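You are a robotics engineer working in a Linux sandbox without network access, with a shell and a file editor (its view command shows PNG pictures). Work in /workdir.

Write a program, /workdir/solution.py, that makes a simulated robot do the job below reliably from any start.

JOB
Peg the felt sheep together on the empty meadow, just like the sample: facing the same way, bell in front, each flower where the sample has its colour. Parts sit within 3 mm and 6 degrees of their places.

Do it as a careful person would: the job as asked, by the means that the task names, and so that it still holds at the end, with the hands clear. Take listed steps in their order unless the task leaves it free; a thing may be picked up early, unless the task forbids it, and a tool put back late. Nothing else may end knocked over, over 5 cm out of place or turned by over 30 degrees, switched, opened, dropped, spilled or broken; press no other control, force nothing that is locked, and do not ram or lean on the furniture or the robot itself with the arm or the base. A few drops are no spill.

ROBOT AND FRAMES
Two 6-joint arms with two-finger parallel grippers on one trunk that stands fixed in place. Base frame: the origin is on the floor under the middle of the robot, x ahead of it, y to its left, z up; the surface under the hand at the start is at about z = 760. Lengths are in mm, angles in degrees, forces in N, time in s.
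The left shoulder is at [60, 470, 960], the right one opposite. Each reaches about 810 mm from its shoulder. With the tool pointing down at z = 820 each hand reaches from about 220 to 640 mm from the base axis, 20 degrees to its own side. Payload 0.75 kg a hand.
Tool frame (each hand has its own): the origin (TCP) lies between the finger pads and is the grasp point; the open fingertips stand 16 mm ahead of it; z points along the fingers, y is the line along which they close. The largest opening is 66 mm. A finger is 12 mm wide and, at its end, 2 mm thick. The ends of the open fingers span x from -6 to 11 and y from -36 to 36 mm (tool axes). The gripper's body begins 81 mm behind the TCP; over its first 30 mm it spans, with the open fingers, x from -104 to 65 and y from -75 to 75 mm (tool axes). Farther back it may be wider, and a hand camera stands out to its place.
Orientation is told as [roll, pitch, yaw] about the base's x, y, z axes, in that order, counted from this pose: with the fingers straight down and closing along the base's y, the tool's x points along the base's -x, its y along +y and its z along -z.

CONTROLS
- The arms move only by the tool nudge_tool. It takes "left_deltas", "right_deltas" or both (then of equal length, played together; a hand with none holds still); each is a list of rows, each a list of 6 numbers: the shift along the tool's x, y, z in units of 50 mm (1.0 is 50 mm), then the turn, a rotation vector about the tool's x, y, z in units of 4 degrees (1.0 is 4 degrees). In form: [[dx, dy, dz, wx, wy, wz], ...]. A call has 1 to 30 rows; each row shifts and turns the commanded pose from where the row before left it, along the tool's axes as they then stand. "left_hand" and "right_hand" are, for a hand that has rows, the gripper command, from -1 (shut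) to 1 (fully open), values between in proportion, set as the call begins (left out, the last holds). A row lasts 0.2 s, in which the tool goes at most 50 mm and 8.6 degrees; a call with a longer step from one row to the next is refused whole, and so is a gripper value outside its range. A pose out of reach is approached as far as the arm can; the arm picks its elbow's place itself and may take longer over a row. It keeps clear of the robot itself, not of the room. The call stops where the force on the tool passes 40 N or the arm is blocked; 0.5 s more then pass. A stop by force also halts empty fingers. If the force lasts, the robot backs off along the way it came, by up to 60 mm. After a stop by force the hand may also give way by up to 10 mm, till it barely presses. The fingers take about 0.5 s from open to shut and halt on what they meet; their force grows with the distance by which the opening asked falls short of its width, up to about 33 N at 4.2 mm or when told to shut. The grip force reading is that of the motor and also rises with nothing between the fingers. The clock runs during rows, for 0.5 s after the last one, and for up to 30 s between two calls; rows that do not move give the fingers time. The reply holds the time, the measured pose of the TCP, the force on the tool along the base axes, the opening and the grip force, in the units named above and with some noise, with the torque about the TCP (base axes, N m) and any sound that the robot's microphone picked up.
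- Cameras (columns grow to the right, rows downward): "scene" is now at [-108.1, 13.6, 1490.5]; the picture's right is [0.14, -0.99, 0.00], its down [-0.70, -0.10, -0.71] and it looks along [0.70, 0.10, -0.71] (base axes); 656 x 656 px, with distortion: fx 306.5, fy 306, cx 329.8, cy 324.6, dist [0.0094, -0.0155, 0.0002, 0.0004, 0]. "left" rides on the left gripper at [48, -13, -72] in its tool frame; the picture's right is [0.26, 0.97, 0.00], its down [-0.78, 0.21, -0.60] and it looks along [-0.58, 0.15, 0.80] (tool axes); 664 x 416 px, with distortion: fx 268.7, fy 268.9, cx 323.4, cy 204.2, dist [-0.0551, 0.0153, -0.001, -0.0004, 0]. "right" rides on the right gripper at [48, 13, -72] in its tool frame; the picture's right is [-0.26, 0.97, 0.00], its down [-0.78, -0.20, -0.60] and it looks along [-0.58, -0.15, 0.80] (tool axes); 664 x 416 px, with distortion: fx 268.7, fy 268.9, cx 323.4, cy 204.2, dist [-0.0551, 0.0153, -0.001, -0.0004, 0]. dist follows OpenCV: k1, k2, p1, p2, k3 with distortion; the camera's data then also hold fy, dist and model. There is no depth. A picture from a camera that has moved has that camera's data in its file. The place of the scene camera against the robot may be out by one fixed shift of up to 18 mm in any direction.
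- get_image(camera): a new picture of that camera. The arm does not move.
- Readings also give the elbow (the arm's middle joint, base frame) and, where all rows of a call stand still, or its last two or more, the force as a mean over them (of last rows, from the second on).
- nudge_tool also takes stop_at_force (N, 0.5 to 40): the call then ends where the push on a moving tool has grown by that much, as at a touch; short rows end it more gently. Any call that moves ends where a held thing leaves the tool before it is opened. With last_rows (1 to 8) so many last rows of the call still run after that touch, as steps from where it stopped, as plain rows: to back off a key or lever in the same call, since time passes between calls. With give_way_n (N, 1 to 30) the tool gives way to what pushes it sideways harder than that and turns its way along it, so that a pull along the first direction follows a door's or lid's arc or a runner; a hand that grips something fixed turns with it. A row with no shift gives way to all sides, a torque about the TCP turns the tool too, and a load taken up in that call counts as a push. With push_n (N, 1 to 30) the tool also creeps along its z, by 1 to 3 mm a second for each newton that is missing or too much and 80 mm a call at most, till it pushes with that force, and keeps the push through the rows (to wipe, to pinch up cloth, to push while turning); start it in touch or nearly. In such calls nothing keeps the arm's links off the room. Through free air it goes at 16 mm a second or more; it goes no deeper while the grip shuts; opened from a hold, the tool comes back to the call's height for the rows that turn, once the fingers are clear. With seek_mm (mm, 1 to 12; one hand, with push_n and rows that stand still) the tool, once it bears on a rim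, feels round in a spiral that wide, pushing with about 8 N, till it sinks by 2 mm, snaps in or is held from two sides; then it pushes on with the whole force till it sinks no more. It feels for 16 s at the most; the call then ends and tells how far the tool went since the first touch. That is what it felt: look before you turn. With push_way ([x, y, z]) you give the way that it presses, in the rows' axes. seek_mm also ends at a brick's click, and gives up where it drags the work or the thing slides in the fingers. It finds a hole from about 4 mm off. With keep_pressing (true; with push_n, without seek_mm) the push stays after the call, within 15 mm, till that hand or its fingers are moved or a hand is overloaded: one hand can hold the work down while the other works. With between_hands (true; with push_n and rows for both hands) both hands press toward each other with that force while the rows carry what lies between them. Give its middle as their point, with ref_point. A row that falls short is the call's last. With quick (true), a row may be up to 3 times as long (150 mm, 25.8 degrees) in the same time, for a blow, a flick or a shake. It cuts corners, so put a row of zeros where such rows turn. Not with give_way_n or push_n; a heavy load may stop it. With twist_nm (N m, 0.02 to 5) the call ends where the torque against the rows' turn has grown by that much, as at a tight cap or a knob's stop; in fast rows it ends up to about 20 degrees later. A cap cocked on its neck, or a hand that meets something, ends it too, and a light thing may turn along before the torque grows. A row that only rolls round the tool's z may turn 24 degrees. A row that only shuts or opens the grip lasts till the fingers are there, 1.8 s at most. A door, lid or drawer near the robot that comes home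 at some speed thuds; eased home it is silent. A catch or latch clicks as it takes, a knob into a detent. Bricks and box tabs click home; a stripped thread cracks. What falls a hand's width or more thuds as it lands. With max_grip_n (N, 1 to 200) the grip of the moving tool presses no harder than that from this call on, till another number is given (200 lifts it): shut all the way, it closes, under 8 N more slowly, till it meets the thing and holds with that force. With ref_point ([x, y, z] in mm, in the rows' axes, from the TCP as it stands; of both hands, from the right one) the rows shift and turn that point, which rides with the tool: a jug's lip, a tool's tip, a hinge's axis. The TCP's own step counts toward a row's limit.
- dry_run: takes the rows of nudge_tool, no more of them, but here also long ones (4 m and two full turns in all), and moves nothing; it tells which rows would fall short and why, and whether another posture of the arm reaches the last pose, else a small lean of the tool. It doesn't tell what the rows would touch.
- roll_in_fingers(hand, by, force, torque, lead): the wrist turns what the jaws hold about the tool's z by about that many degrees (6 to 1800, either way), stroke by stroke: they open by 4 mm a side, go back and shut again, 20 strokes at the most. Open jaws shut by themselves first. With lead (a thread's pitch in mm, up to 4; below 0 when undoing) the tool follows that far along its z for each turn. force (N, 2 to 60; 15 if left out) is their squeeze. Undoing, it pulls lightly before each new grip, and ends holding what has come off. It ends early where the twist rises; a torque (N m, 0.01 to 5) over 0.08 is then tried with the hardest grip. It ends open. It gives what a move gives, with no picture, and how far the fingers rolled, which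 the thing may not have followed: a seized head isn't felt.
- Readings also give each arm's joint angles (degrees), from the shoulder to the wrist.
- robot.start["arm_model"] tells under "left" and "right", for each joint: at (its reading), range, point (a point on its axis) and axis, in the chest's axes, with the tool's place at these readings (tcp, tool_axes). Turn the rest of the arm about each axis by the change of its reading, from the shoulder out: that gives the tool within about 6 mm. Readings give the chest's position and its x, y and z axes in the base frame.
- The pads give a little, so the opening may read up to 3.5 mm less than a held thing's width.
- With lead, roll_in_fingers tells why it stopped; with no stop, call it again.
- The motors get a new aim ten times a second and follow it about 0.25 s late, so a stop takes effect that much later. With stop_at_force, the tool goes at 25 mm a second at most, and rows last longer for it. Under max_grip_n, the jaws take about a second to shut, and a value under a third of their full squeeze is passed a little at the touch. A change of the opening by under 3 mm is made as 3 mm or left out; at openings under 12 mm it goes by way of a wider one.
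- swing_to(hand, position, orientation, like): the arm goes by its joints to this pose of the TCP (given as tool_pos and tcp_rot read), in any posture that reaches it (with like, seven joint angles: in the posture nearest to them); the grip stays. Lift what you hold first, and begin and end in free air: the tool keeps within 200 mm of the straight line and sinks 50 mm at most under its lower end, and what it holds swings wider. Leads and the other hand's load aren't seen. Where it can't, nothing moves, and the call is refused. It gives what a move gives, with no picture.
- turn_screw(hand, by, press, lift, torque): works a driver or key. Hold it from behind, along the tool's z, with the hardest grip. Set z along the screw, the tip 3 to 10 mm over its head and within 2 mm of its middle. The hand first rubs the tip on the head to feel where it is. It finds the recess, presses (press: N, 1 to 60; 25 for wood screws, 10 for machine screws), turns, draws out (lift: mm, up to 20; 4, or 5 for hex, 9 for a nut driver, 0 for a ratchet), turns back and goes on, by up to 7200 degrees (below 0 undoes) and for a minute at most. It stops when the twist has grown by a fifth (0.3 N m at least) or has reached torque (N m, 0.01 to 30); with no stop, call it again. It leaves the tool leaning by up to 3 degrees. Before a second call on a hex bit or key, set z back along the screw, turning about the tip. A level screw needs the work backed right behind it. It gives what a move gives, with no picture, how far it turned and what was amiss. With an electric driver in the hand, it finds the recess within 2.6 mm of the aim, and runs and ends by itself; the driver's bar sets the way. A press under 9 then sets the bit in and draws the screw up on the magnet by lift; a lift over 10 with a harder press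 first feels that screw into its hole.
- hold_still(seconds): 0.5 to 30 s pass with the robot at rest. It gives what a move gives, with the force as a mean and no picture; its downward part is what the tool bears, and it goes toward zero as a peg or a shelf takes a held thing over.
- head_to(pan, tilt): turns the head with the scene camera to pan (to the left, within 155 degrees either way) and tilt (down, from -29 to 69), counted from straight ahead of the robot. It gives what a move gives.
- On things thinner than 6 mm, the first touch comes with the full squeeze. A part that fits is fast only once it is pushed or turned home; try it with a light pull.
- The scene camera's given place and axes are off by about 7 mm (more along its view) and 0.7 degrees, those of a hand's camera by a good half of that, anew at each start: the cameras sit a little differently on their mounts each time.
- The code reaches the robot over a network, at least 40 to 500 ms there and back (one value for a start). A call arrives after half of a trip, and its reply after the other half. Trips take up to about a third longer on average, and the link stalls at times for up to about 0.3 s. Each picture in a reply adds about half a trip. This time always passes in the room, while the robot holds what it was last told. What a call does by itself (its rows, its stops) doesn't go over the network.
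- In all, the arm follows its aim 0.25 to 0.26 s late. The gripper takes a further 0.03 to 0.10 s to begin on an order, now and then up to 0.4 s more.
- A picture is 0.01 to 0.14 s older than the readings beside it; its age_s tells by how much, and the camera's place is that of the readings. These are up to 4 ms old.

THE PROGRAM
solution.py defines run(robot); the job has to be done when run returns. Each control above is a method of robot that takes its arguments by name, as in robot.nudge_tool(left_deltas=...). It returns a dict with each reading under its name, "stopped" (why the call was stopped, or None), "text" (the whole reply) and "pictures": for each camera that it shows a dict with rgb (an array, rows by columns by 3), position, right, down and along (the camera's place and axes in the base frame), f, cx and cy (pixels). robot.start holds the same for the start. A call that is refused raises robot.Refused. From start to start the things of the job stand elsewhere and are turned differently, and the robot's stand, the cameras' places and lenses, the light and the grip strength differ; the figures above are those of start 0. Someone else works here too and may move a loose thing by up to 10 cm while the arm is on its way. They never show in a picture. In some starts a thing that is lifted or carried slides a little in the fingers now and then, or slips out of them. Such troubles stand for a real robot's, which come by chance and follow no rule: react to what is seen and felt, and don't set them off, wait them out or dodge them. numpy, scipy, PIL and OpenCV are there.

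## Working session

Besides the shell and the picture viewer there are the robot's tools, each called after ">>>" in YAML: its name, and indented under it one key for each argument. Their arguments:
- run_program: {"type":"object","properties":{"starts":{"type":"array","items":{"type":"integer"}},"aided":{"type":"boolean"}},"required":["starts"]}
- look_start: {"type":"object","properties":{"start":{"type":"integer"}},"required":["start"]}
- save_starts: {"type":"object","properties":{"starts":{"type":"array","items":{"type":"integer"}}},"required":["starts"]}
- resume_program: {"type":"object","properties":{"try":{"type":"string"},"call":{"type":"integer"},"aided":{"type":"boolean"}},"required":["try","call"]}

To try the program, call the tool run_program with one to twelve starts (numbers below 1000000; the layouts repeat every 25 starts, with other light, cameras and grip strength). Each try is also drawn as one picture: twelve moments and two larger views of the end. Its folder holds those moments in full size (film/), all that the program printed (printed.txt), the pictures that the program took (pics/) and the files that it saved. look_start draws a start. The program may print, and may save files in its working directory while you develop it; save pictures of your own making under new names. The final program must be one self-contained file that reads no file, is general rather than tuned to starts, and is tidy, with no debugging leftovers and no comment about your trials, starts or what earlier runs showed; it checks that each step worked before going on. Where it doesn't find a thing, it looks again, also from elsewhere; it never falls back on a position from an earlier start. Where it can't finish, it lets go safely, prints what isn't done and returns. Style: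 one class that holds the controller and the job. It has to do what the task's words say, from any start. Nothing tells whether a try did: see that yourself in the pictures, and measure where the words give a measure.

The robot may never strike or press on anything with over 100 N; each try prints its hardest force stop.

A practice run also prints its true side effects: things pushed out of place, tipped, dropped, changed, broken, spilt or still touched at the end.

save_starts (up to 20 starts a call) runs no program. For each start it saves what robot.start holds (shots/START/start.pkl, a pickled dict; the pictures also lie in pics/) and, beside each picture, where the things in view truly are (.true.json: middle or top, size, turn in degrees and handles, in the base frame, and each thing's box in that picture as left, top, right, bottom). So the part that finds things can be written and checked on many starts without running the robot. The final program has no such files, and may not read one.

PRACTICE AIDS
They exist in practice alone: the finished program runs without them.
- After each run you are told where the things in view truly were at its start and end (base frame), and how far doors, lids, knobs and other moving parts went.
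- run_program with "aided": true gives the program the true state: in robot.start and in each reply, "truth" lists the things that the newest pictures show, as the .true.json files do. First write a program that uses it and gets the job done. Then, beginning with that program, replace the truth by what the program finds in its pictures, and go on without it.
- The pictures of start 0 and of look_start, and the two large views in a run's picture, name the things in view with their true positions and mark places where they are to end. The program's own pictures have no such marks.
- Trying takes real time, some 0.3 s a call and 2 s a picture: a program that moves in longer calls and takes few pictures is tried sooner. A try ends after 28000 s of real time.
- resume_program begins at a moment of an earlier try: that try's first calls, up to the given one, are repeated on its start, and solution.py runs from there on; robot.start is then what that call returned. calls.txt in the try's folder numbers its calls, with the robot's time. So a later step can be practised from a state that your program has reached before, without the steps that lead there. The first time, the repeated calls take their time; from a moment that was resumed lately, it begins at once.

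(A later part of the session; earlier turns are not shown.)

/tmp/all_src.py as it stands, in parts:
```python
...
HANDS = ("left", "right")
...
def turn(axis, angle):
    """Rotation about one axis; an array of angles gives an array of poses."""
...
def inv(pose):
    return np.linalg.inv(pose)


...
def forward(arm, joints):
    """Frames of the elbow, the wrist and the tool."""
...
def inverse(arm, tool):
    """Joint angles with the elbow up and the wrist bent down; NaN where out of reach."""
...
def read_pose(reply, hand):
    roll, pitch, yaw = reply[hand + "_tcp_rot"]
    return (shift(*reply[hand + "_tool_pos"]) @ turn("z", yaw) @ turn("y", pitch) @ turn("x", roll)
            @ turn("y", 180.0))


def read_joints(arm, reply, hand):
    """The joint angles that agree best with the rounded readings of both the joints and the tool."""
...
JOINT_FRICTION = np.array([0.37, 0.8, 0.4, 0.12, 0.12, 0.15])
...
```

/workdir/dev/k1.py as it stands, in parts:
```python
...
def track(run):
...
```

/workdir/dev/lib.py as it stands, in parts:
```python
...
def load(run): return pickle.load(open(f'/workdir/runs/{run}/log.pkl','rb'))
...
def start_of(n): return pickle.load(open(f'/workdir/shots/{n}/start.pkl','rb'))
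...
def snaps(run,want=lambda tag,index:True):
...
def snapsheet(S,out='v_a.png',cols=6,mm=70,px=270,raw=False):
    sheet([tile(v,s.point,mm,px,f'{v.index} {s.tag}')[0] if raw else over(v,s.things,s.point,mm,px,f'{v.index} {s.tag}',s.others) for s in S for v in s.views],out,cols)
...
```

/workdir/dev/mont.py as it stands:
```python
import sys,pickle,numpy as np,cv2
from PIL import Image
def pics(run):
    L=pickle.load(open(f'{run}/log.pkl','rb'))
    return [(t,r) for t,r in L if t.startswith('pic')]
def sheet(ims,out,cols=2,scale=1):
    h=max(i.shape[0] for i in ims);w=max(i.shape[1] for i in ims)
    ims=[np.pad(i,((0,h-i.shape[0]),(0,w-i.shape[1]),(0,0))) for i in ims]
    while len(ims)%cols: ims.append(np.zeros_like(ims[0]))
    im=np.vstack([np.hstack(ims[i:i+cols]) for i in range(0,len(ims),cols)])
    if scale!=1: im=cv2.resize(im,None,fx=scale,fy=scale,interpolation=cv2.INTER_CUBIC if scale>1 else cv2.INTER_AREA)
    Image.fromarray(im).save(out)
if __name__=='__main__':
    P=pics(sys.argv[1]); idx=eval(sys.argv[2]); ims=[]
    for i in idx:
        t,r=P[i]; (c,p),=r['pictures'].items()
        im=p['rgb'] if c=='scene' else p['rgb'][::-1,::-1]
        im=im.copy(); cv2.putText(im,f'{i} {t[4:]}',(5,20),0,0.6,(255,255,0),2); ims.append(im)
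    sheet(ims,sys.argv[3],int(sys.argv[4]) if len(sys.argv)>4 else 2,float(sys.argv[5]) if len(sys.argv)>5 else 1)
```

```bash
cd /workdir; cat src/c_vision.py; cat dev/logger.py dev/k1.py
```

```text
# ---------------------------------------------------------------- pictures

def given_camera(picture):
    pose = shift(*picture["position"])
    pose[:3, :3] = Rotation.from_matrix(np.c_[picture["right"], picture["down"], picture["along"]]).as_matrix()
    return pose


def make_view(picture, pose):
    """A picture with its camera's pose, colour-balanced on the table's wood."""
    rgb = cv2.GaussianBlur(picture["rgb"].astype(np.float32), (0, 0), 0.6)
    sample = rgb[::4, ::4].reshape(-1, 3)
    red, green, blue = sample.T + 1
    wood = (red > 70) & (red > 1.05 * green) & (red < 1.45 * green) & (green > 1.05 * blue) & (green < 1.5 * blue)
    if wood.sum() > 200:
        bright = sample[wood][green[wood] >= np.percentile(green[wood], 40)]
        rgb *= WOOD_COLOUR / np.median(bright, 0)
    lens = np.array([[picture["f"], 0, picture["cx"]], [0, picture.get("fy", picture["f"]), picture["cy"]], [0, 0, 1]])
    return Record(rgb=rgb, pose=pose, lens=lens, dist=np.array(picture.get("dist", np.zeros(5)), float),
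                  size=np.array(rgb.shape[1::-1]), maps={}, fingers=[])


def to_pixels(view, local):
    """Pixels of points given in the camera's axes; far outside for what the lens cannot see."""
    x, y = np.moveaxis(local[..., :2] / np.maximum(local[..., 2:], 1.0), -1, 0)
    k1, k2, p1, p2, k3 = view.dist
    r2 = np.minimum(x * x + y * y, 2.5)
    gain = 1 + r2 * (k1 + r2 * (k2 + r2 * k3))
    bent = np.stack([x * gain + 2 * p1 * x * y + p2 * (r2 + 2 * x * x),
                     y * gain + 2 * p2 * x * y + p1 * (r2 + 2 * y * y)], -1)
    return bent * view.lens[[0, 1], [0, 1]] + view.lens[:2, 2]


def project(view, points):
    return to_pixels(view, carry(inv(view.pose), points))


def rays(view, pixels):
    flat = cv2.undistortPointsIter(np.asarray(pixels, float).reshape(-1, 1, 2), view.lens, view.dist,
                                   None, None, (3, 20, 1e-6)).reshape(-1, 2)
    ways = np.c_[flat, np.ones(len(flat))] @ view.pose[:3, :3].T
    return ways / norm(ways)[:, None]


def on_level(view, pixels, height):
    """Where the rays through these pixels meet a level plane."""
    ways, eye = rays(view, pixels), view.pose[:3, 3]
    return eye + ways * ((height - eye[2]) / np.minimum(ways[:, 2], -1e-3))[:, None]


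def in_picture(view, pixels, margin=0.0):
    return np.all((pixels >= margin) & (pixels <= view.size - 1 - margin), -1)


def sample(image, pixels):
    pixels = pixels.astype(np.float32)
    return cv2.remap(image, pixels[..., 0], pixels[..., 1], cv2.INTER_LINEAR, borderMode=cv2.BORDER_REPLICATE)


def ramp(value, zero, one):
    return np.clip((value - zero) / (one - zero), 0, 1)


def likeness(view, stuff):
    """How much each pixel looks like this stuff, from 0 to 1."""
    if stuff not in view.maps:
        if stuff.startswith("not "):
            view.maps[stuff] = 1 - likeness(view, stuff[4:])
        else:
            red, green, blue = cv2.split(view.rgb)
            total = red + green + blue + 20
            view.maps[stuff] = LOOKS[stuff](
                Record(light=(total - 20) / 3, warm=(red - blue) / total, rosy=(red - green) / total,
                       lime=(green - blue) / total)).astype(np.float32)
    return view.maps[stuff]


def dark(light, zero, one):
    return ramp(np.log(light + 5), np.log(zero + 5), np.log(one + 5))


def darker_than_around(light, size):
    around = cv2.morphologyEx(light, cv2.MORPH_CLOSE, np.ones((size, size), np.uint8))
    return (light + 4) / (around + 4)


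WOOD_COLOUR = np.array([200.0, 160.0, 130.0], np.float32)
LOOKS = {
    "finger": lambda c: dark(c.light, 150, 45),
    "black": lambda c: dark(c.light, 170, 35) * ramp(np.hypot(c.rosy - 0.04, c.lime - 0.03), 0.16, 0.05),
    "wool": lambda c: ramp(c.light, 50, 130) * ramp(np.abs(c.warm - 0.02), 0.15, 0.04) * ramp(np.abs(c.rosy - 0.02), 0.11, 0.05),
    "white": lambda c: dark(c.light, 50, 150) * ramp(np.hypot(c.rosy - 0.03, c.lime - 0.03), 0.13, 0.04),
    "grass": lambda c: ramp(c.rosy, 0.0, -0.1) * ramp(c.lime, 0.05, 0.12) * ramp(c.light, 30, 60),
    "red": lambda c: ramp(c.rosy, 0.16, 0.3) * ramp(np.abs(c.lime), 0.13, 0.08),
    "gold": lambda c: ramp(c.lime, 0.1, 0.19) * ramp(c.rosy, -0.02, 0.03),
    "peg": lambda c: ramp(c.lime, 0.05, 0.105) * ramp(c.rosy, 0.02, 0.06) * ramp(c.light, 20, 40),
    "skin": lambda c: ramp(c.rosy - 1.5 * c.lime, 0.02, 0.09) * ramp(c.light, 60, 110) * ramp(c.rosy, 0.26, 0.2) * ramp(c.warm, 0.0, 0.04),
    "pit": lambda c: ramp(darker_than_around(c.light, 25), 0.85, 0.35),
    "stem": lambda c: dark(c.light, 130, 35) * ramp(c.rosy, 0.03, -0.04) * ramp(c.lime, 0.0, 0.06),
    "yellow": lambda c: ramp(c.lime, 0.14, 0.26) * ramp(c.rosy, 0.19, 0.13) * ramp(c.rosy, -0.06, -0.02),
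    "orange": lambda c: ramp(c.lime, 0.09, 0.14) * ramp(c.rosy, 0.16, 0.23),
    "pink": lambda c: ramp(c.lime, 0.01, -0.05) * ramp(c.rosy, 0.1, 0.17),
    "blue": lambda c: ramp(c.warm, -0.04, -0.17) * ramp(c.light, 30, 55),
}


# ---------------------------------------------------------------- fitting shapes to pictures

def hit_depths(eye, ways, pose, piece):
    """How far each ray goes before it enters a convex piece; infinite where it misses."""
    eye, ways = carry(inv(pose), eye), ways @ pose[:3, :3]
    depths = np.full(len(ways), np.inf)
    ahead = ways @ (piece.centre - eye)
    near = np.flatnonzero(np.sum((piece.centre - eye) ** 2) - ahead ** 2 < piece.radius ** 2)
    if len(near):
        slope = ways[near] @ piece.planes[:, :3].T
        cross = -(piece.planes[:, :3] @ eye + piece.planes[:, 3]) / np.where(np.abs(slope) < 1e-9, 1e-9, slope)
        enter = np.where(slope < 0, cross, 0.0).max(1)
        leave = np.where(slope >= 0, cross, np.inf).min(1)
        depths[near] = np.where(enter < leave, enter, np.inf)
    return depths


def hidden(eye, points, scene):
    """Which of these points something in the scene hides from the eye."""
    depth = norm(points - eye)
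    ways = (points - eye) / depth[:, None]
    result = np.zeros(len(points), bool)
    for thing in scene:
        for piece in thing.shape:
            if piece.solid:
                result |= hit_depths(eye, ways, thing.pose, piece) < depth - 1.5
    return result


def outline(view, thing, scene, spacing=2.5):
    """Points on the outlines of a thing's pieces which nothing in the scene hides."""
    eye = view.pose[:3, 3]
    found = []
    for index, piece in enumerate(thing.shape):
        points = carry(thing.pose, piece.points)
        local = carry(inv(view.pose), points)
        if piece.stuff is None or local[:, 2].min() < 15:
            continue
        if piece.facing is not None and angle_between(thing.pose[:3, :3] @ piece.facing, eye - points[0]) > 76:
            continue
        pixels = to_pixels(view, local)
        ring = cv2.convexHull(pixels.astype(np.float32), returnPoints=False)[:, 0]
        side = np.roll(pixels[ring], -1, 0) - pixels[ring]
        ends = np.cumsum(norm(side))
        count = int(np.clip(ends[-1] / spacing, 10, 120))
        at = (np.arange(count) + 0.5) * ends[-1] / count
        k = np.searchsorted(ends, at)
        share = ((ends[k] - at) / norm(side)[k])[:, None]
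        normals = side[k, ::-1] * [1, -1] / norm(side)[k, None]
        width = np.ptp(pixels[ring] @ normals.T, axis=0)
        found.append(np.c_[points[ring[k]] * share + points[np.roll(ring, -1)[k]] * (1 - share),
                           normals, width, np.full(count, index)])
    found = np.concatenate(found + [np.zeros((0, 7))])
    pixels = project(view, found[:, :3])
    keep = in_picture(view, pixels, 4) & (found[:, 2] > thing.floor)
    found, pixels = found[keep], pixels[keep]
    points, normals, owner = found[:, :3], found[:, 3:5], found[:, 6].astype(int)
    stuff = np.array([piece.stuff or "" for piece in thing.shape])[owner]
    keep = np.ones(len(points), bool)
    if len(points):
        ways = rays(view, np.r_[pixels - normals, pixels + 2 * normals])
        depth = np.tile(norm(points - eye), 2)
        behind, beyond = np.full(len(points), np.inf), np.full(len(points), "", object)
        for other in scene:
            for index, piece in enumerate(other.shape):
                if piece.solid:
                    hits = hit_depths(eye, ways, other.pose, piece)
                    if other is thing:
                        hits[np.tile(owner == index, 2)] = np.inf
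                        hits[np.tile([p.facing is not None and p.on == index for p in thing.shape], 1)[
                            np.tile(owner, 2)]] = np.inf
                    keep &= ~np.any((hits < depth - 1.5).reshape(2, -1), 0)
                    closer = hits[len(points):] < behind
                    behind[closer], beyond[closer] = hits[len(points):][closer], piece.like
        keep &= beyond != stuff
    return Record(points=points[keep], pixels=pixels[keep], normals=normals[keep], width=found[keep, 5],
                  owner=owner[keep], stuff=stuff[keep])


def find_edges(view, line, search):
    """For each outline point: how far out the picture's edge lies, and how clear it is."""
    steps = np.arange(-search - 4, search + 4.01, 0.5)
    spots = line.pixels[:, None] + steps[None, :, None] * line.normals[:, None]
    alike = np.zeros(spots.shape[:2])
    for stuff in set(line.stuff):
        alike[line.stuff == stuff] = sample(likeness(view, stuff), spots[line.stuff == stuff])
    sums = np.c_[np.zeros(len(alike)), np.cumsum(alike, 1)]
    at = np.arange(8, len(steps) - 8)
    clear = (sums[:, at] - sums[:, at - 5] - sums[:, at + 6] + sums[:, at + 1]) / 5
    best = np.argmax(clear * (1 - 0.4 * (steps[at] / search) ** 2), 1)
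    rows = np.arange(len(best))
    colours = sample(view.rgb, spots)[rows[:, None], at[best, None] + np.arange(-5, 6)]
    inner, outer = colours[:, :2].mean(1), colours[:, -2:].mean(1)
    inside = np.einsum("nkc,nc->nk", colours - outer[:, None], inner - outer) / (
        np.sum((inner - outer) ** 2, 1)[:, None] + 1)
    offset = steps[at[best]] + 0.5 * np.clip(inside, -0.1, 1.1).sum(1) - 2.75
    return offset, ramp(clear[rows, best], 0.08, 0.3) * ramp(norm(inner - outer), 8, 25)


def motion_rows(view, line, frame):
    """How far the outline points move outward in the picture per mm and degree of this frame."""
    local = carry(inv(view.pose), line.points)
    pull = np.c_[line.normals, -np.sum(line.normals * local[:, :2], 1) / local[:, 2]]
    pull = pull * (view.lens[0, 0] / local[:, 2:]) @ view.pose[:3, :3].T @ frame[:3, :3]
    return np.c_[pull, np.radians(np.cross(carry(inv(frame), line.points), pull))]


def fit(views, things, others=(), searches=(8, 4, 2.5, 2), rig=None):
    """Move the things, each within its doubt, till their outlines lie on the pictures' edges.

    A rig moves the views too: it has a doubt for each of its numbers, and gives the views' poses from them.
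    Each thing is left with its match (the share of its outline that was found), its count of outline points
    and its spread."""
    doubts = np.concatenate([thing.doubt for thing in things] + ([rig.doubt] if rig else []))
    begin = [thing.pose for thing in things]
    pivots = [thing.pose @ thing.pivot for thing in things]
    state, own = np.zeros(len(doubts)), 6 * len(things)
    if rig:
        nudged = [rig.poses(0.01 * step) for step in np.eye(len(rig.doubt))]
        levers = [np.array([untwist(inv(pose) @ moved[v]) for moved in nudged]).T / 0.01
                  for v, pose in enumerate(rig.poses(state[own:]))]
    for search in searches:
        rows, notes = [np.zeros((0, len(state)))], [np.zeros((0, 5))]
        for v, view in enumerate(views):
            scene = list(things) + list(others) + list(view.fingers)
            for t, thing in enumerate(things):
                line = outline(view, thing, scene)
                if len(line.points):
                    block = np.zeros((len(line.points), len(state)))
                    block[:, 6 * t:6 * t + 6] = motion_rows(view, line, pivots[t] @ twist(state[6 * t:6 * t + 6]))
                    if rig:
                        block[:, own:] = -motion_rows(view, line, view.pose) @ levers[v]
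                    trust = np.array([piece.trust for piece in thing.shape])[line.owner]
                    rows.append(block)
                    notes.append(np.stack([*find_edges(view, line, search), trust, np.full(len(block), t), line.owner], 1))
        rows = np.concatenate(rows)
        offsets, clear, trust, owners, pieces = np.concatenate(notes).T
        step = np.zeros(len(state))
        for slack in np.geomspace(search, max(search / 4, 0.7), 5):
            weight = clear * trust / (1 + ((offsets - rows @ step) / slack) ** 2 * np.minimum(trust, 1)) ** 2
            normal = rows.T @ (rows * weight[:, None]) + np.diag(doubts ** -2.0)
            step = np.linalg.solve(normal, rows.T @ (weight * offsets) - state / doubts ** 2)
        state += step
        for t, thing in enumerate(things):
            thing.pose = pivots[t] @ twist(state[6 * t:6 * t + 6]) @ inv(pivots[t]) @ begin[t]
        if rig:
            rig.state = state[own:]
            for view, pose in zip(views, rig.poses(rig.state)):
                view.pose = pose
    found = np.minimum(2 * clear, 1) * (np.abs(offsets - rows @ step) * np.sqrt(np.minimum(trust, 1)) < 1.3)
    spread = np.linalg.inv(normal)
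    for t, thing in enumerate(things):
        mine = owners == t
        thing.count = int(mine.sum())
        thing.match = float(found[mine].sum() / max(thing.count, 1))
        thing.found = np.bincount(pieces[mine].astype(int), found[mine], len(thing.shape))
        thing.seen = np.bincount(pieces[mine].astype(int), minlength=len(thing.shape))
        thing.spread = spread[6 * t:6 * t + 6, 6 * t:6 * t + 6]
        thing.moved = state[6 * t:6 * t + 6]


def loose_rig(views, centre, doubt):
    """A rig in which each view but the first may shift, and turn about a centre."""
    begin = [view.pose for view in views]
    return Record(doubt=np.tile(doubt, len(views) - 1), poses=lambda state: begin[:1] + [
        shift(*centre) @ twist(six) @ shift(*-centre) @ pose for six, pose in zip(state.reshape(-1, 6), begin[1:])])


def slide(view, thing, scene, reach):
    """The shift in the picture, up to reach pixels, that best puts a thing's outline on its edges, and its score."""
    line = outline(view, thing, scene)
    if len(line.points) < 8:
        return np.zeros(2), 0.0
    steps = np.arange(-reach, reach + 0.1, 1.0 if reach < 12 else 1.5)
    shifts = np.stack(np.meshgrid(steps, steps), -1).reshape(-1, 2)
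    weight = np.sqrt([thing.shape[index].trust for index in line.owner])
    across = line.normals * np.clip(line.width / 3, 0.8, 1.8)[:, None]
    score = np.zeros(len(shifts))
    for stuff in set(line.stuff):
        mine = line.stuff == stuff
        inner, outer = (sample(likeness(view, stuff), (line.pixels + way * across)[mine] + shifts[:, None])
                        for way in (-1, 1))
        score += (inner - outer) @ weight[mine] / (weight.sum() + 10)
    best = np.argmax(score * (1 - 0.25 * (norm(shifts) / reach) ** 2))
    return shifts[best], score[best]


def search(view, thing, poses, reach, scene=()):
    """Try a thing at these poses, each slid level by up to reach mm; the slid poses with their scores."""
    tried = []
    for pose in poses:
        trial = place(thing.shape, pose, floor=thing.floor)
        middle = (pose @ thing.pivot)[:3, 3]
        pixels = reach * view.lens[0, 0] / norm(middle - view.pose[:3, 3])
        step, score = slide(view, trial, [trial, *scene, *view.fingers], np.clip(pixels, 2, 40))
        moved = on_level(view, project(view, [middle]) + step, middle[2])[0] - middle
        tried.append(Record(pose=shift(*moved) @ pose, score=score))
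    return tried


def green_patches(view):
    """Rough poses of the green patches that may be a meadow, the most like an empty one first."""
    mask = cv2.morphologyEx((likeness(view, "grass") > 0.4).astype(np.uint8), cv2.MORPH_CLOSE, np.ones((3, 3)))
    count, labels = cv2.connectedComponents(mask)
    patches = []
    for label in range(1, count):
        pixels = np.argwhere(labels == label)[:, ::-1]
        if len(pixels) > 40:
            spots = on_level(view, pixels, TABLE + MEADOW_TOP)[:, :2]
            squares, axes = np.linalg.eigh(np.cov(spots.T))
            fill = min(len(pixels) / (cv2.contourArea(cv2.convexHull(pixels)) + 1), 1)
            middle = spots.mean(0)
            if 120 < middle[0] < 900 and abs(middle[1]) < 600:
                patches.append(Record(pose=shift(*middle, TABLE) @ turn("z", heading(axes[:, 1])),
                                      misfit=norm(2 * np.sqrt(np.abs(squares)) - [52, 70]) + 60 * (1 - fill)))
    return sorted(patches, key=lambda patch: patch.misfit)


def unblocked(view):
    """A map of the pixels that the robot does not cover."""
    if "unblocked" not in view.maps:
        grid = np.stack(np.meshgrid(np.arange(4, view.size[0], 8), np.arange(4, view.size[1], 8)), -1)
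        ways, eye = rays(view, grid), view.pose[:3, 3]
        free = ~hidden(eye, eye + 900 * ways, view.fingers).reshape(grid.shape[:2])
        view.maps["unblocked"] = cv2.resize(cv2.erode(free.astype(np.float32), np.ones((3, 3))), tuple(view.size))
    return view.maps["unblocked"]


def sight(view, points):
    """How well a view shows these points: the more, the nearer they are; zero where it does not."""
    pixels = project(view, points)
    free = sample(unblocked(view), pixels.reshape(-1, pixels.shape[-2], 2)).reshape(pixels.shape[:-1])
    return free * in_picture(view, pixels, 3) * np.minimum(300 / norm(points - view.pose[:3, 3]), 2) ** 2


def vote(views, stuff, points):
    """How well the views agree that this stuff is at each of these points."""
    votes, weights = 0.0, 0.15
    for view in views:
        weight = sight(view, points)
        votes = votes + weight * np.sqrt(sample(likeness(view, stuff), project(view, points)))
        weights = weights + weight
    return (votes / weights) ** 2


def spots_of(views, stuff, height, radius, step=2.5):
    """Places on a level where the views agree on a blob of this stuff, the clearest first."""
    grid = np.stack(np.broadcast_arrays(np.arange(140, 880, step)[:, None], np.arange(-450, 450, step), height), -1)
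    votes = vote(views, stuff, grid)
    blobs = ndimage.gaussian_filter(votes, 0.65 * radius / step) - ndimage.gaussian_filter(votes, 1.8 * radius / step)
    peaks = (blobs == ndimage.maximum_filter(blobs, int(2 * radius / step) | 1)) & (blobs > 0.03)
    return grid[peaks][np.argsort(-blobs[peaks])]


def best_views(views, point, scene, count=5):
    """The views that show the place round a point best."""
    points = point + np.r_[np.zeros((1, 3)), ring(18, count=4)]
    worth = [np.mean(sight(view, points) * (1 - 0.9 * hidden(view.pose[:3, 3], points, scene))) for view in views]
    return [views[k] for k in np.argsort(worth)[::-1][:count] if worth[k] > 0.12]


def rate(views, thing, scene):
    """How well a fitted thing explains the pictures, from 0 to 1."""
    contrast = [slide(view, thing, [thing, *scene, *view.fingers], 1)[1] for view in views]
    return float(np.sqrt(thing.match * max(np.mean(contrast), 0)))


def recognise(views, shape, poses, scene, floor=-np.inf, doubt=(5, 5, 1.5, 2, 2, 12), reach=8):
    """The shape fitted from the likeliest of these poses, with its rating."""
    tries = []
    if views:
        tried = [search(view, place(shape, None, floor=floor), poses, reach, scene) for view in views[:3]]
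        for trials in sorted(zip(*tried), key=lambda trials: -sum(trial.score for trial in trials))[:3]:
            thing = place(shape, max(trials, key=lambda trial: trial.score).pose, doubt, floor)
            fit(views, [thing], scene, (7, 4, 2.5, 2))
            thing.rating = rate(views, thing, scene)
            tries.append(thing)
    return max(tries, key=lambda thing: thing.rating, default=Record(rating=0.0))


import pickle
np.set_printoptions(precision=2,suppress=True,linewidth=180)
def plain(t): return dict(pose=t.pose.copy(),floor=t.floor,shape=t.shape,kind=getattr(t,'kind',''))
def snap(R,tag,views,things,others,point): R.extra.append((tag,[dict(pose=v.pose.copy(),fingers=[plain(f) for f in v.fingers],index=v.index) for v in views],[plain(t) for t in things],[plain(t) for t in others],np.array(point)))
class Logged:
    def __init__(s,robot): s.r=robot; s.start=robot.start; s.Refused=robot.Refused; s.log=[]; s.tag=''; s.last=robot.start; s.extra=[]; s.states=[]; s.truth=robot.start.get('truth')
    def __getattr__(s,name):
        def call(**kw):
            r=getattr(s.r,name)(**kw)
            if r.get('truth'): s.truth=r['truth']
            if name=='get_image': s.log.append(('pic '+s.tag,dict(r,pictures={h:{k:v for k,v in p.items() if k!='rgb'} for h,p in r['pictures'].items()})))
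            else:
                s.last=r; s.log.append((name,dict(r,args=kw)))
                if r.get('stopped'): print('   STOPPED',len(s.log),r['stopped'])
            return r
        return call
    def save(s): pickle.dump(s.log,open('log.pkl','wb')); pickle.dump(s.extra,open('extra.pkl','wb')); pickle.dump(s.states,open('states.pkl','wb'))
CAL5={'left':([-0.52,0,0.31,2.16,0.58,0.39],[-10.99,0.04,4.29,0.34,0.32,-0.08],[48.5,-13,-72.2,-31.2,-24,72.4]),
      'right':([-1.81,-0.08,0.4,3.2,2.85,0.94],[-3.38,5.59,-8.75,-0.09,-0.24,0.1],[48.5,12.8,-72.8,-25.7,-33.4,100.8])}
def cal5(b):
    for h,(q,m,n) in CAL5.items(): b.arms[h].offsets=np.array(q); b.arms[h].mount=shift(*m[:3])@twist(n)@twist([0,0,0]+m[3:])
import io
class Pick(pickle.Pickler):
    def persistent_id(s,o): return o.__name__ if o is Thing or o is SheepBuilder else None
class Unpick(pickle.Unpickler):
    def persistent_load(s,name): return globals()[name]
def dumps(o): f=io.BytesIO();Pick(f).dump(o);return f.getvalue()
def loads(s): return Unpick(io.BytesIO(s)).load()
exec(open('dev/lib.py').read())
def track(run):
    n=int(run.split('start')[1]);st=start_of(n);L=load(run)
    arms={h:arm_geometry(st,h) for h in HANDS};aim={h:read_pose(st,h) for h in HANDS};q={h:read_joints(arms[h],st,h) for h in HANDS}
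    out=[]
    for c,(t,r) in enumerate(L):
        if t!='nudge_tool': continue
        for h in HANDS:
            rows=r['args'].get(h+'_deltas');new=read_joints(arms[h],r,h)
            A=[aim[h]]
            for row in rows or []: A.append(A[-1]@twist(np.array(row)*[50,50,50,4,4,4]))
            aim[h]=read_pose(r,h) if r['stopped'] and rows else A[-1]
            out.append(Record(c=c+1,h=h,rows=len(rows or []),A=inverse(arms[h],np.array(A)),q0=q[h],q1=new,F=np.array(r[h+'_force']),T=np.array(r[h+'_torque']),t=r['t'],grip=h+'_hand' in r['args'],arm=arms[h]));q[h]=new
    return out
if __name__=='__main__':
    X=track(sys.argv[1])
    for x in X:
        if int(sys.argv[2])<=x.c<=int(sys.argv[3]) and x.h==sys.argv[4]:
            print(x.c,x.rows,'G' if x.grip else ' ','dq',x.q1-x.q0,'aim-q',x.A[-1]-x.q1,'push-q',x.A[max(-2,-len(x.A))]-x.q1)
```

```bash
cd /workdir; sed -n 1,144p dev/lib.py | cut -c1-170 | grep -n "^def \|^exec\|^import\|^from"; cat dev/dry.py; ls runs | tail -40
```

```text
1:import sys,pickle,glob,json,time
2:import numpy as np,cv2
3:from PIL import Image
8:from mont import sheet
9:def load(run): return pickle.load(open(f'/workdir/runs/{run}/log.pkl','rb'))
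13:def shots(run):
22:def draw(view,things,others=(),zoom=4,size=None,centre=None,label='',search=2.5,flip=True):
43:def flat_pts(view,px):
45:def hull_dist(local,pts):
55:def shape_fit(build,par,sig,views,searches=(6,3,2),verbose=True):
91:def show(d,keys):
94:def start_of(n): return pickle.load(open(f'/workdir/shots/{n}/start.pkl','rb'))
95:def truth_of(n): return json.load(open(f'/workdir/shots/{n}/pics/000_scene.true.json'))['things']
96:exec(open('/workdir/dev/logger.py').read())
97:def builder5():
99:def views_of(run,b=None,tags=None):
106:def tile(v,point,mm=70,px=270,label=''):
113:def over(v,things,point=None,mm=70,px=270,label='',others=(),search=2.5):
125:def snaps(run,want=lambda tag,index:True):
135:def snapsheet(S,out='v_a.png',cols=6,mm=70,px=270,raw=False):
137:def replay(run):
import sys,pickle,json,os,numpy as np
os.makedirs('/tmp/dry',exist_ok=True);os.chdir('/tmp/dry')
exec(compile(open('/workdir/solution.py').read(),'/workdir/solution.py','exec'))
def kind_of(n): return n.split()[0] if 'flower' in n else 'meadow' if 'meadow' in n else n.split()[-1]
class Dry:
    Refused=RuntimeError
    def __init__(s,n):
        s.start=pickle.load(open(f'/workdir/shots/{n}/start.pkl','rb')); s.start['truth']=json.load(open(f'/workdir/shots/{n}/pics/000_scene.true.json'))['things']
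        s.r=dict(s.start,stopped=None); s.p={h:read_pose(s.start,h) for h in HANDS}; s.n=0;s.k=0;s.rows=0;s.width=20
        s.arm={h:arm_geometry(s.start,h) for h in HANDS};s.q={h:inverse(s.arm[h],s.p[h]) for h in HANDS}
    def nudge_tool(s,**kw):
        s.n+=1;s.r['t']+=.5
        for h in HANDS:
            for row in kw.get(h+'_deltas',[]):
                d=np.array(row)*[50,50,50,4,4,4]; assert norm(d[:3])<=50 and norm(d[3:])<=8.6; s.p[h]=s.p[h]@twist(d);s.rows+=1;s.r['t']+=.2
                c=inverse(s.arm[h],s.p[h])-JOINT_SAG;assert np.isfinite(c).all();s.q[h]=np.clip(s.q[h],c-JOINT_FRICTION,c+JOINT_FRICTION)
            P=forward(s.arm[h],s.q[h])[2];s.r[h+'_joint angles']=np.insert(s.q[h],2,0)
            if h+'_hand' in kw: s.r[h+'_gripper_width']=33*(1+kw[h+'_hand']) or s.width
            s.r[h+'_tool_pos']=P[:3,3]; s.r[h+'_tcp_rot']=Rotation.from_matrix((P@turn('y',180))[:3,:3]).as_euler('xyz',degrees=True)
        return dict(s.r)
    def head_to(s,**k): return dict(s.r)
    def get_image(s,camera): s.k+=1; p=dict(s.start['pictures'][camera]);p['rgb']=p['rgb']*0+128; return {'pictures':{camera:p}}
d=Dry(int(sys.argv[1]))
def begin(b):
    for h in HANDS: b.park(h)
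    for t in d.start['truth']:
        kind=kind_of(t['name']);P=shift(t['centre'][0],t['centre'][1],760 if kind=='ear' else t['foot_top_z'][0])@turn('z',t['yaw'])
        if kind=='ear': P=P@turn('z',-6.6)@shift(0,-15.5,0.6)@turn('x',-28.4)@turn('y',-12.6)
        if kind=='meadow': b.ground.part=place(MEADOW,P);continue
        th=place(SHAPES[kind],P,floor=776 if kind in RACKED else -np.inf);th.kind=kind;b.loose.append(th)
    b.find_rack();b.stages=sheep_seats(b.ground,COLOURS,0);b.seats=sum(b.stages,[]);b.table=[t.pose[:2,3] for t in b.things]
SheepBuilder.begin=begin;SheepBuilder.take_stock=lambda b,v:None
LIKELY=-1
_fit=fit
def fit(views,things,others=(),searches=(2,),rig=None):
    _fit(views,things,others,searches[-1:],rig)
    for t in things: t.match=1
def rp(b,views,kind,poses,*a,**k): t=place(SHAPES[kind],b.lastrest.pose);t.kind=kind;t.rating=1;return t
SheepBuilder.recognise_part=rp
hook('put_down',before=lambda b,h,r:setattr(b,'lastrest',r))
hook('pick',before=lambda b,w:setattr(d,'width',w.width))
def search(view,thing,poses,reach,scene=()): return [Record(pose=p,score=0) for p in poses]
def rate(*a): return .5
run(d); _print('calls',d.n,'rows',d.rows,'pics',d.k)
002_start1
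004_start5
005_start4
005_start5
006_start5
007_start5
008_start5
009_start5
010_start5
011_start5
012_start20
013_start0
013_start1
013_start10
013_start11
013_start2
013_start3
013_start4
013_start5
013_start6
013_start7
013_start8
013_start9
014_start0
014_start2
014_start5
014_start6
015_start0
015_start2
015_start5
015_start6
016_start2
016_start5
017_start0
017_start11
017_start2
017_start4
017_start5
017_start6
```

```bash
cd /workdir; cat > dev/k3.py <<'E'
import sys;sys.argv=['x'];__name__='m'
exec(open('dev/k1.py').read())
def levers(arm,q):
    P=np.array([[f[:3,3] for f in forward(arm,q+d)] for d in np.r_[np.zeros((1,6)),0.01*np.eye(6)]])
    return (P[1:]-P[0])[:,:,2]/0.01*57.3/1000
D=[]
for run in ('015_start0','015_start2','015_start6','015_start5','017_start11','017_start4','017_start0','017_start2','017_start5','017_start6','013_start1','013_start3','013_start7','013_start8','013_start9','013_start10'):
    XX=track(run);L=load(run);st=start_of(int(run.split('start')[1]))
    for h in HANDS:
        stop=min([c+1 for c,(t,r) in enumerate(L) if r.get('stopped') or 'out of reach' in r.get('text','') or 'seek_mm' in r.get('args',{})]+[9999])
        X=[x for x in XX if x.h==h and x.rows>2 and not x.grip and x.c<stop and np.abs(x.q1-x.q0).max()>3 and np.abs(x.A[-2]-x.A[-3]).max()<1e-6 and np.isfinite(x.A).all()]
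        if len(X)<5: continue
        arm=X[0].arm;A=forward(arm,np.array([x.A[-1] for x in X]))[2];Q=np.array([x.q1 for x in X]);G=np.array([levers(arm,q) for q in Q])
        W=np.array([(x.A[-2]-x.A[-1]) for x in X])/JOINT_FRICTION
        P0=read_pose(st,h);q0=read_joints(arm,st,h)
        D.append(Record(run=run,h=h,arm=arm,A=A,Q=Q,G=G,W=W,P0=P0,q0=q0,G0=levers(arm,q0)))
pickle.dump([vars(d) for d in D],open('/tmp/k3.pkl','wb'))
def sagf(G,p):
    s=np.zeros(G.shape[:-1]);s[...,1]=G[...,1,:]@p[:3];s[...,2]=G[...,2,1:]@p[3:5];s[...,3]=G[...,3,2]*p[5];s[...,4]=G[...,4,2]*p[6];return s
def res(p,d):
    A0=forward(d.arm,d.q0+sagf(d.G0,p))[2];A0[:3,:3]=turn('y',180)[:3,:3];A0[:3,3]+=p[13:16]
    return np.nan_to_num(inverse(d.arm,A0@inv(d.P0)@d.A)-d.Q-sagf(d.G,p)+d.W*p[7:13])
s=least_squares(lambda p:np.concatenate([res(p,d).ravel() for d in D]),np.zeros(16),loss='soft_l1',f_scale=.2)
print(s.x)
for d in D:
    r=res(s.x,d);print(d.run,d.h,len(r),r.mean(0),r.std(0))
r=np.concatenate([res(s.x,d) for d in D]);print(r.std(0),np.median(np.abs(r),0)*1.48)
E
OMP_NUM_THREADS=1 python3 dev/k3.py
```

```text
[ 1.15  0.37  1.36 -0.96  2.05  3.3   1.64  0.1   0.07  0.03  0.03  0.03 -0.06  1.45 -0.73  0.09]
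015_start0 left 114 [-0.01 -0.28  0.74 -0.03 -0.7   0.14] [0.19 0.67 1.12 0.23 0.69 0.42]
015_start0 right 122 [ 0.11 -0.17  0.07 -0.51  0.1   0.93] [0.36 0.53 0.82 0.67 0.53 0.87]
015_start2 left 60 [-0.14  0.04 -0.1   0.05 -0.04  0.07] [0.1  0.36 0.41 0.24 0.31 0.28]
015_start2 right 74 [-0.37  0.29 -0.51  0.22  0.24 -0.12] [0.14 0.49 0.69 0.25 0.46 0.28]
015_start6 left 73 [-0.15 -0.08  0.51 -0.13 -0.23  0.38] [0.35 0.53 0.73 0.32 0.49 0.44]
015_start6 right 65 [-0.49  0.07  0.1   0.27 -0.14 -0.33] [0.22 0.44 0.69 0.27 0.4  0.34]
015_start5 left 10 [ 0.12  0.25 -0.61 -0.13  0.33  0.42] [0.28 0.38 0.4  0.23 0.24 0.48]
015_start5 right 11 [-0.3  -0.26  0.15  0.24 -0.07 -0.25] [0.16 0.31 0.25 0.19 0.27 0.2 ]
017_start11 left 24 [-0.17  0.02 -0.26 -0.13  0.1   0.16] [0.14 0.27 0.48 0.2  0.36 0.21]
017_start11 right 10 [-0.24  0.1  -0.17  0.02  0.09  0.07] [0.13 0.22 0.83 0.16 0.56 0.11]
017_start4 left 14 [-0.12  0.25 -0.69 -0.07  0.36  0.11] [0.11 0.47 0.82 0.12 0.52 0.19]
017_start4 right 10 [-0.3  -0.08  0.06  0.16  0.01 -0.05] [0.17 0.23 0.31 0.15 0.28 0.18]
017_start0 left 11 [-0.03  0.43 -0.59 -0.23  0.17  0.3 ] [0.12 0.19 0.43 0.16 0.12 0.21]
017_start0 right 21 [-0.28  0.09 -0.24 -0.04  0.3   0.16] [0.12 0.38 0.35 0.16 0.17 0.19]
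017_start2 left 9 [-0.14  0.13 -0.13 -0.   -0.07  0.15] [0.16 0.3  0.4  0.16 0.26 0.23]
017_start2 right 32 [-0.29 -0.01  0.01 -0.   -0.04 -0.03] [0.11 0.34 0.62 0.17 0.46 0.22]
017_start5 left 10 [ 0.16  0.36 -0.46 -0.11  0.11  0.36] [0.25 0.3  0.46 0.3  0.36 0.47]
017_start5 right 23 [-0.23 -0.11 -0.12  0.16 -0.04 -0.06] [0.14 0.25 0.33 0.14 0.27 0.22]
017_start6 left 25 [-0.08  0.29 -0.64 -0.06  0.31  0.22] [0.12 0.32 0.8  0.3  0.58 0.27]
017_start6 right 13 [-0.19  0.04 -0.17  0.01  0.1   0.05] [0.17 0.23 0.4  0.13 0.34 0.09]
013_start1 left 7 [-0.2   0.28 -0.39  0.02  0.05  0.08] [0.08 0.29 0.29 0.07 0.18 0.17]
013_start1 right 7 [-0.15 -0.09  0.16 -0.19 -0.03  0.16] [0.07 0.14 0.39 0.06 0.24 0.1 ]
013_start3 left 8 [-0.02  0.23 -0.65 -0.09  0.47  0.16] [0.18 0.43 0.46 0.1  0.34 0.3 ]
013_start3 right 8 [-0.33 -0.11  0.31 -0.01 -0.19 -0.08] [0.2  0.37 0.32 0.11 0.21 0.19]
013_start7 left 8 [-0.01  0.17 -0.44 -0.08  0.12  0.15] [0.17 0.37 0.35 0.16 0.16 0.32]
013_start7 right 8 [-0.21 -0.12 -0.09 -0.03  0.03  0.07] [0.2  0.36 0.16 0.2  0.16 0.3 ]
013_start8 left 8 [-0.1   0.15 -0.65 -0.05  0.07  0.26] [0.09 0.29 0.66 0.11 0.49 0.24]
013_start8 right 8 [-0.15 -0.2   0.16 -0.09 -0.07  0.21] [0.21 0.34 0.35 0.1  0.26 0.28]
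013_start9 left 7 [-0.21  0.12 -0.43 -0.04  0.1   0.03] [0.1  0.3  0.46 0.09 0.37 0.09]
013_start9 right 7 [-0.22 -0.34  0.41  0.05 -0.14 -0.03] [0.09 0.38 0.57 0.08 0.39 0.17]
013_start10 left 8 [-0.08  0.29 -0.55 -0.11  0.08  0.24] [0.1  0.26 0.44 0.1  0.32 0.2 ]
013_start10 right 8 [-0.24 -0.12  0.12  0.01 -0.24 -0.01] [0.19 0.42 0.34 0.12 0.2  0.33]
[0.29 0.5  0.83 0.4  0.56 0.57] [0.31 0.39 0.58 0.24 0.42 0.37]
```

```bash
cd /workdir; grep -h -B1 -A6 "pick leg" runs/015_start5/notes.txt | head -60; grep -h "spot r" runs/015_start*/notes.txt | awk '{print $3,$7}' | sort -n | head -30 | tr '\n' ';'
```

```text
0.00 28;0.00 87;0.06 79;0.29 20;0.29 22;0.30 21;0.34 23;0.37 26;0.38 101;0.38 21;0.38 28;0.40 84;0.49 74;0.49 93;0.50 59;0.50 91;0.52 179;0.52 62;0.52 68;0.52 80;0.54 181;0.54 44;0.54 87;0.55 46;0.55 92;0.57 111;0.57 20;0.58 51;0.58 60;0.59 47;
```

```bash
cd /workdir; sed -n 106,144p dev/lib.py
```

```text
def tile(v,point,mm=70,px=270,label=''):
    c=project(v,np.array([point],float))[0]; s=mm*268/norm(np.array(point)-v.pose[:3,3]); z=px/s
    up=project(v,np.array([point])+[0,0,5.])[0]-c; ang=np.degrees(np.arctan2(up[0],-up[1]))
    M=cv2.getRotationMatrix2D(tuple(c),ang,z); M[:,2]+=px/2-c
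    im=cv2.warpAffine(np.clip(v.rgb,0,255),M,(px,px),flags=cv2.INTER_CUBIC)
    im=(255*(np.clip(im,0,255)/255)**0.7).astype(np.uint8); cv2.putText(im,label,(3,14),0,0.45,(255,255,255),3);cv2.putText(im,label,(3,14),0,0.45,(0,0,160),1)
    return im,M
def over(v,things,point=None,mm=70,px=270,label='',others=(),search=2.5):
    if point is None: point=carry(things[0].pose,np.mean([p.centre for p in things[0].shape[:2]],0))
    im,M=tile(v,point,mm,px,label)
    for t in things:
        l=outline(v,t,list(things)+list(others)+list(getattr(v,'fingers',())))
        if not len(l.pixels): continue
        off,w=find_edges(v,l,search)
        for p,n,d,k in zip(l.pixels,l.normals,off,w):
            a=((M@np.r_[p,1])*8).astype(int);b=((M@np.r_[p+n*d,1])*8).astype(int)
            if k>0.2: cv2.line(im,tuple(a),tuple(b),(255,255,0),1,cv2.LINE_AA,3)
            cv2.circle(im,tuple(a),8,(0,255,255) if k>0.2 else (255,0,0),-1,cv2.LINE_AA,3)
    return im
def snaps(run,want=lambda tag,index:True):
    S=shots(run);out=[]
    def th(d): t=place(d['shape'],d['pose'],floor=d['floor']);t.kind=d['kind'];return t
    for e in pickle.load(open(f'/workdir/runs/{run}/extra.pkl','rb')):
        tag,vs,things,others,point=e;V=[]
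        if not want(tag,vs[0]['index']): continue
        for d in vs:
            v=make_view(S[d['index']][2],d['pose']);v.fingers=[th(f) for f in d['fingers']];v.index=d['index'];V.append(v)
        out.append(Record(tag=tag,views=V,things=[th(t) for t in things],others=[th(t) for t in others],point=point))
    return out
def snapsheet(S,out='v_a.png',cols=6,mm=70,px=270,raw=False):
    sheet([tile(v,s.point,mm,px,f'{v.index} {s.tag}')[0] if raw else over(v,s.things,s.point,mm,px,f'{v.index} {s.tag}',s.others) for s in S for v in s.views],out,cols)
def replay(run):
    """builder, scene views, hand views of a logged run"""
    L=load(run);st=dict(start_of(5));first=[r for t,r in L if 'left_tool_pos' in r][0]
    b=SheepBuilder(Record(start=st));S=[];V=[]
    for k,(t,h,p,r) in enumerate(shots(run)):
        if h=='scene': S.append(make_view(p,given_camera(p)));continue
        b.note(r);b.robot.get_image=lambda camera:{'pictures':{h:p}};v=b.look(h);v.index=k;V.append(v)
    return b,S,V
```

```bash
cd /workdir; grep -n "spot r 0\.[0-3]" runs/015_start*/notes.txt | cut -c1-140; cat > dev/v1.py <<'E'
exec(open('dev/lib.py').read())
S=snaps(sys.argv[1],lambda t,i:eval(sys.argv[2]))
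a=int(sys.argv[3]) if len(sys.argv)>3 else 0;b=int(sys.argv[4]) if len(sys.argv)>4 else 999
print(len(S),[(s.tag,s.views[0].index) for s in S[a:b]])
snapsheet(S[a:b],'v_a.png',cols=6,mm=int(sys.argv[5]) if len(sys.argv)>5 else 80,px=250,raw=len(sys.argv)>6)
E
OMP_NUM_THREADS=1 python3 dev/v1.py 015_start2 "'leg' in t and ('spot' in t or 'hold' in t)" 0 12 110
```

```text
runs/015_start0/notes.txt:124:  spot r 0.29 m 0.53 n 22 [-1.2 -2.2  0.  -0.5  0.1  0.1]
runs/015_start2/notes.txt:66:  spot r 0.29 m 0.61 n 20 [-1.4 -1.8  0.  -0.1 -0.1 -0.2]
runs/015_start2/notes.txt:73:  spot r 0.30 m 0.52 n 21 [-0.4 -1.1 -0.  -0.9  0.5 -0. ]
runs/015_start2/notes.txt:79:  spot r 0.38 m 0.75 n 21 [-1.2 -2.1 -0.  -1.3  0.5 -0.2]
runs/015_start2/notes.txt:80:  spot r 0.37 m 0.64 n 26 [ 0.9  0.1 -0.1 -0.3  0.1  0. ]
runs/015_start5/notes.txt:83:  spot r 0.06 m 0.10 n 79 [ 0.5  1.  -0.4  0.2 -0.1 -0. ]
runs/015_start5/notes.txt:100:  spot r 0.00 m 0.00 n 87 [-3.4 -0.7 -0.   0.   0.   0. ]
runs/015_start5/notes.txt:108:  spot r 0.00 m 0.00 n 28 [-5.6 -1.   0.  -0.   0.  -0. ]
runs/015_start6/notes.txt:140:  spot r 0.34 m 0.72 n 23 [-0.7 -0.3 -0.1 -0.1  0.   0.1]
runs/015_start6/notes.txt:141:  spot r 0.38 m 0.68 n 28 [ 0.2 -0.3 -0.1 -0.2  0.2  0. ]
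runs/015_start6/notes.txt:228:  spot r 0.38 m 0.53 n 101 [-0.8  0.2  0.9 -0.2  0.2 -0.3]
9 [('spot leg', 35), ('spot leg', 36), ('hold leg', 37), ('spot leg', 48), ('spot leg', 57), ('spot leg', 66), ('spot leg', 67), ('hold leg', 68), ('hold leg', 79)]
```

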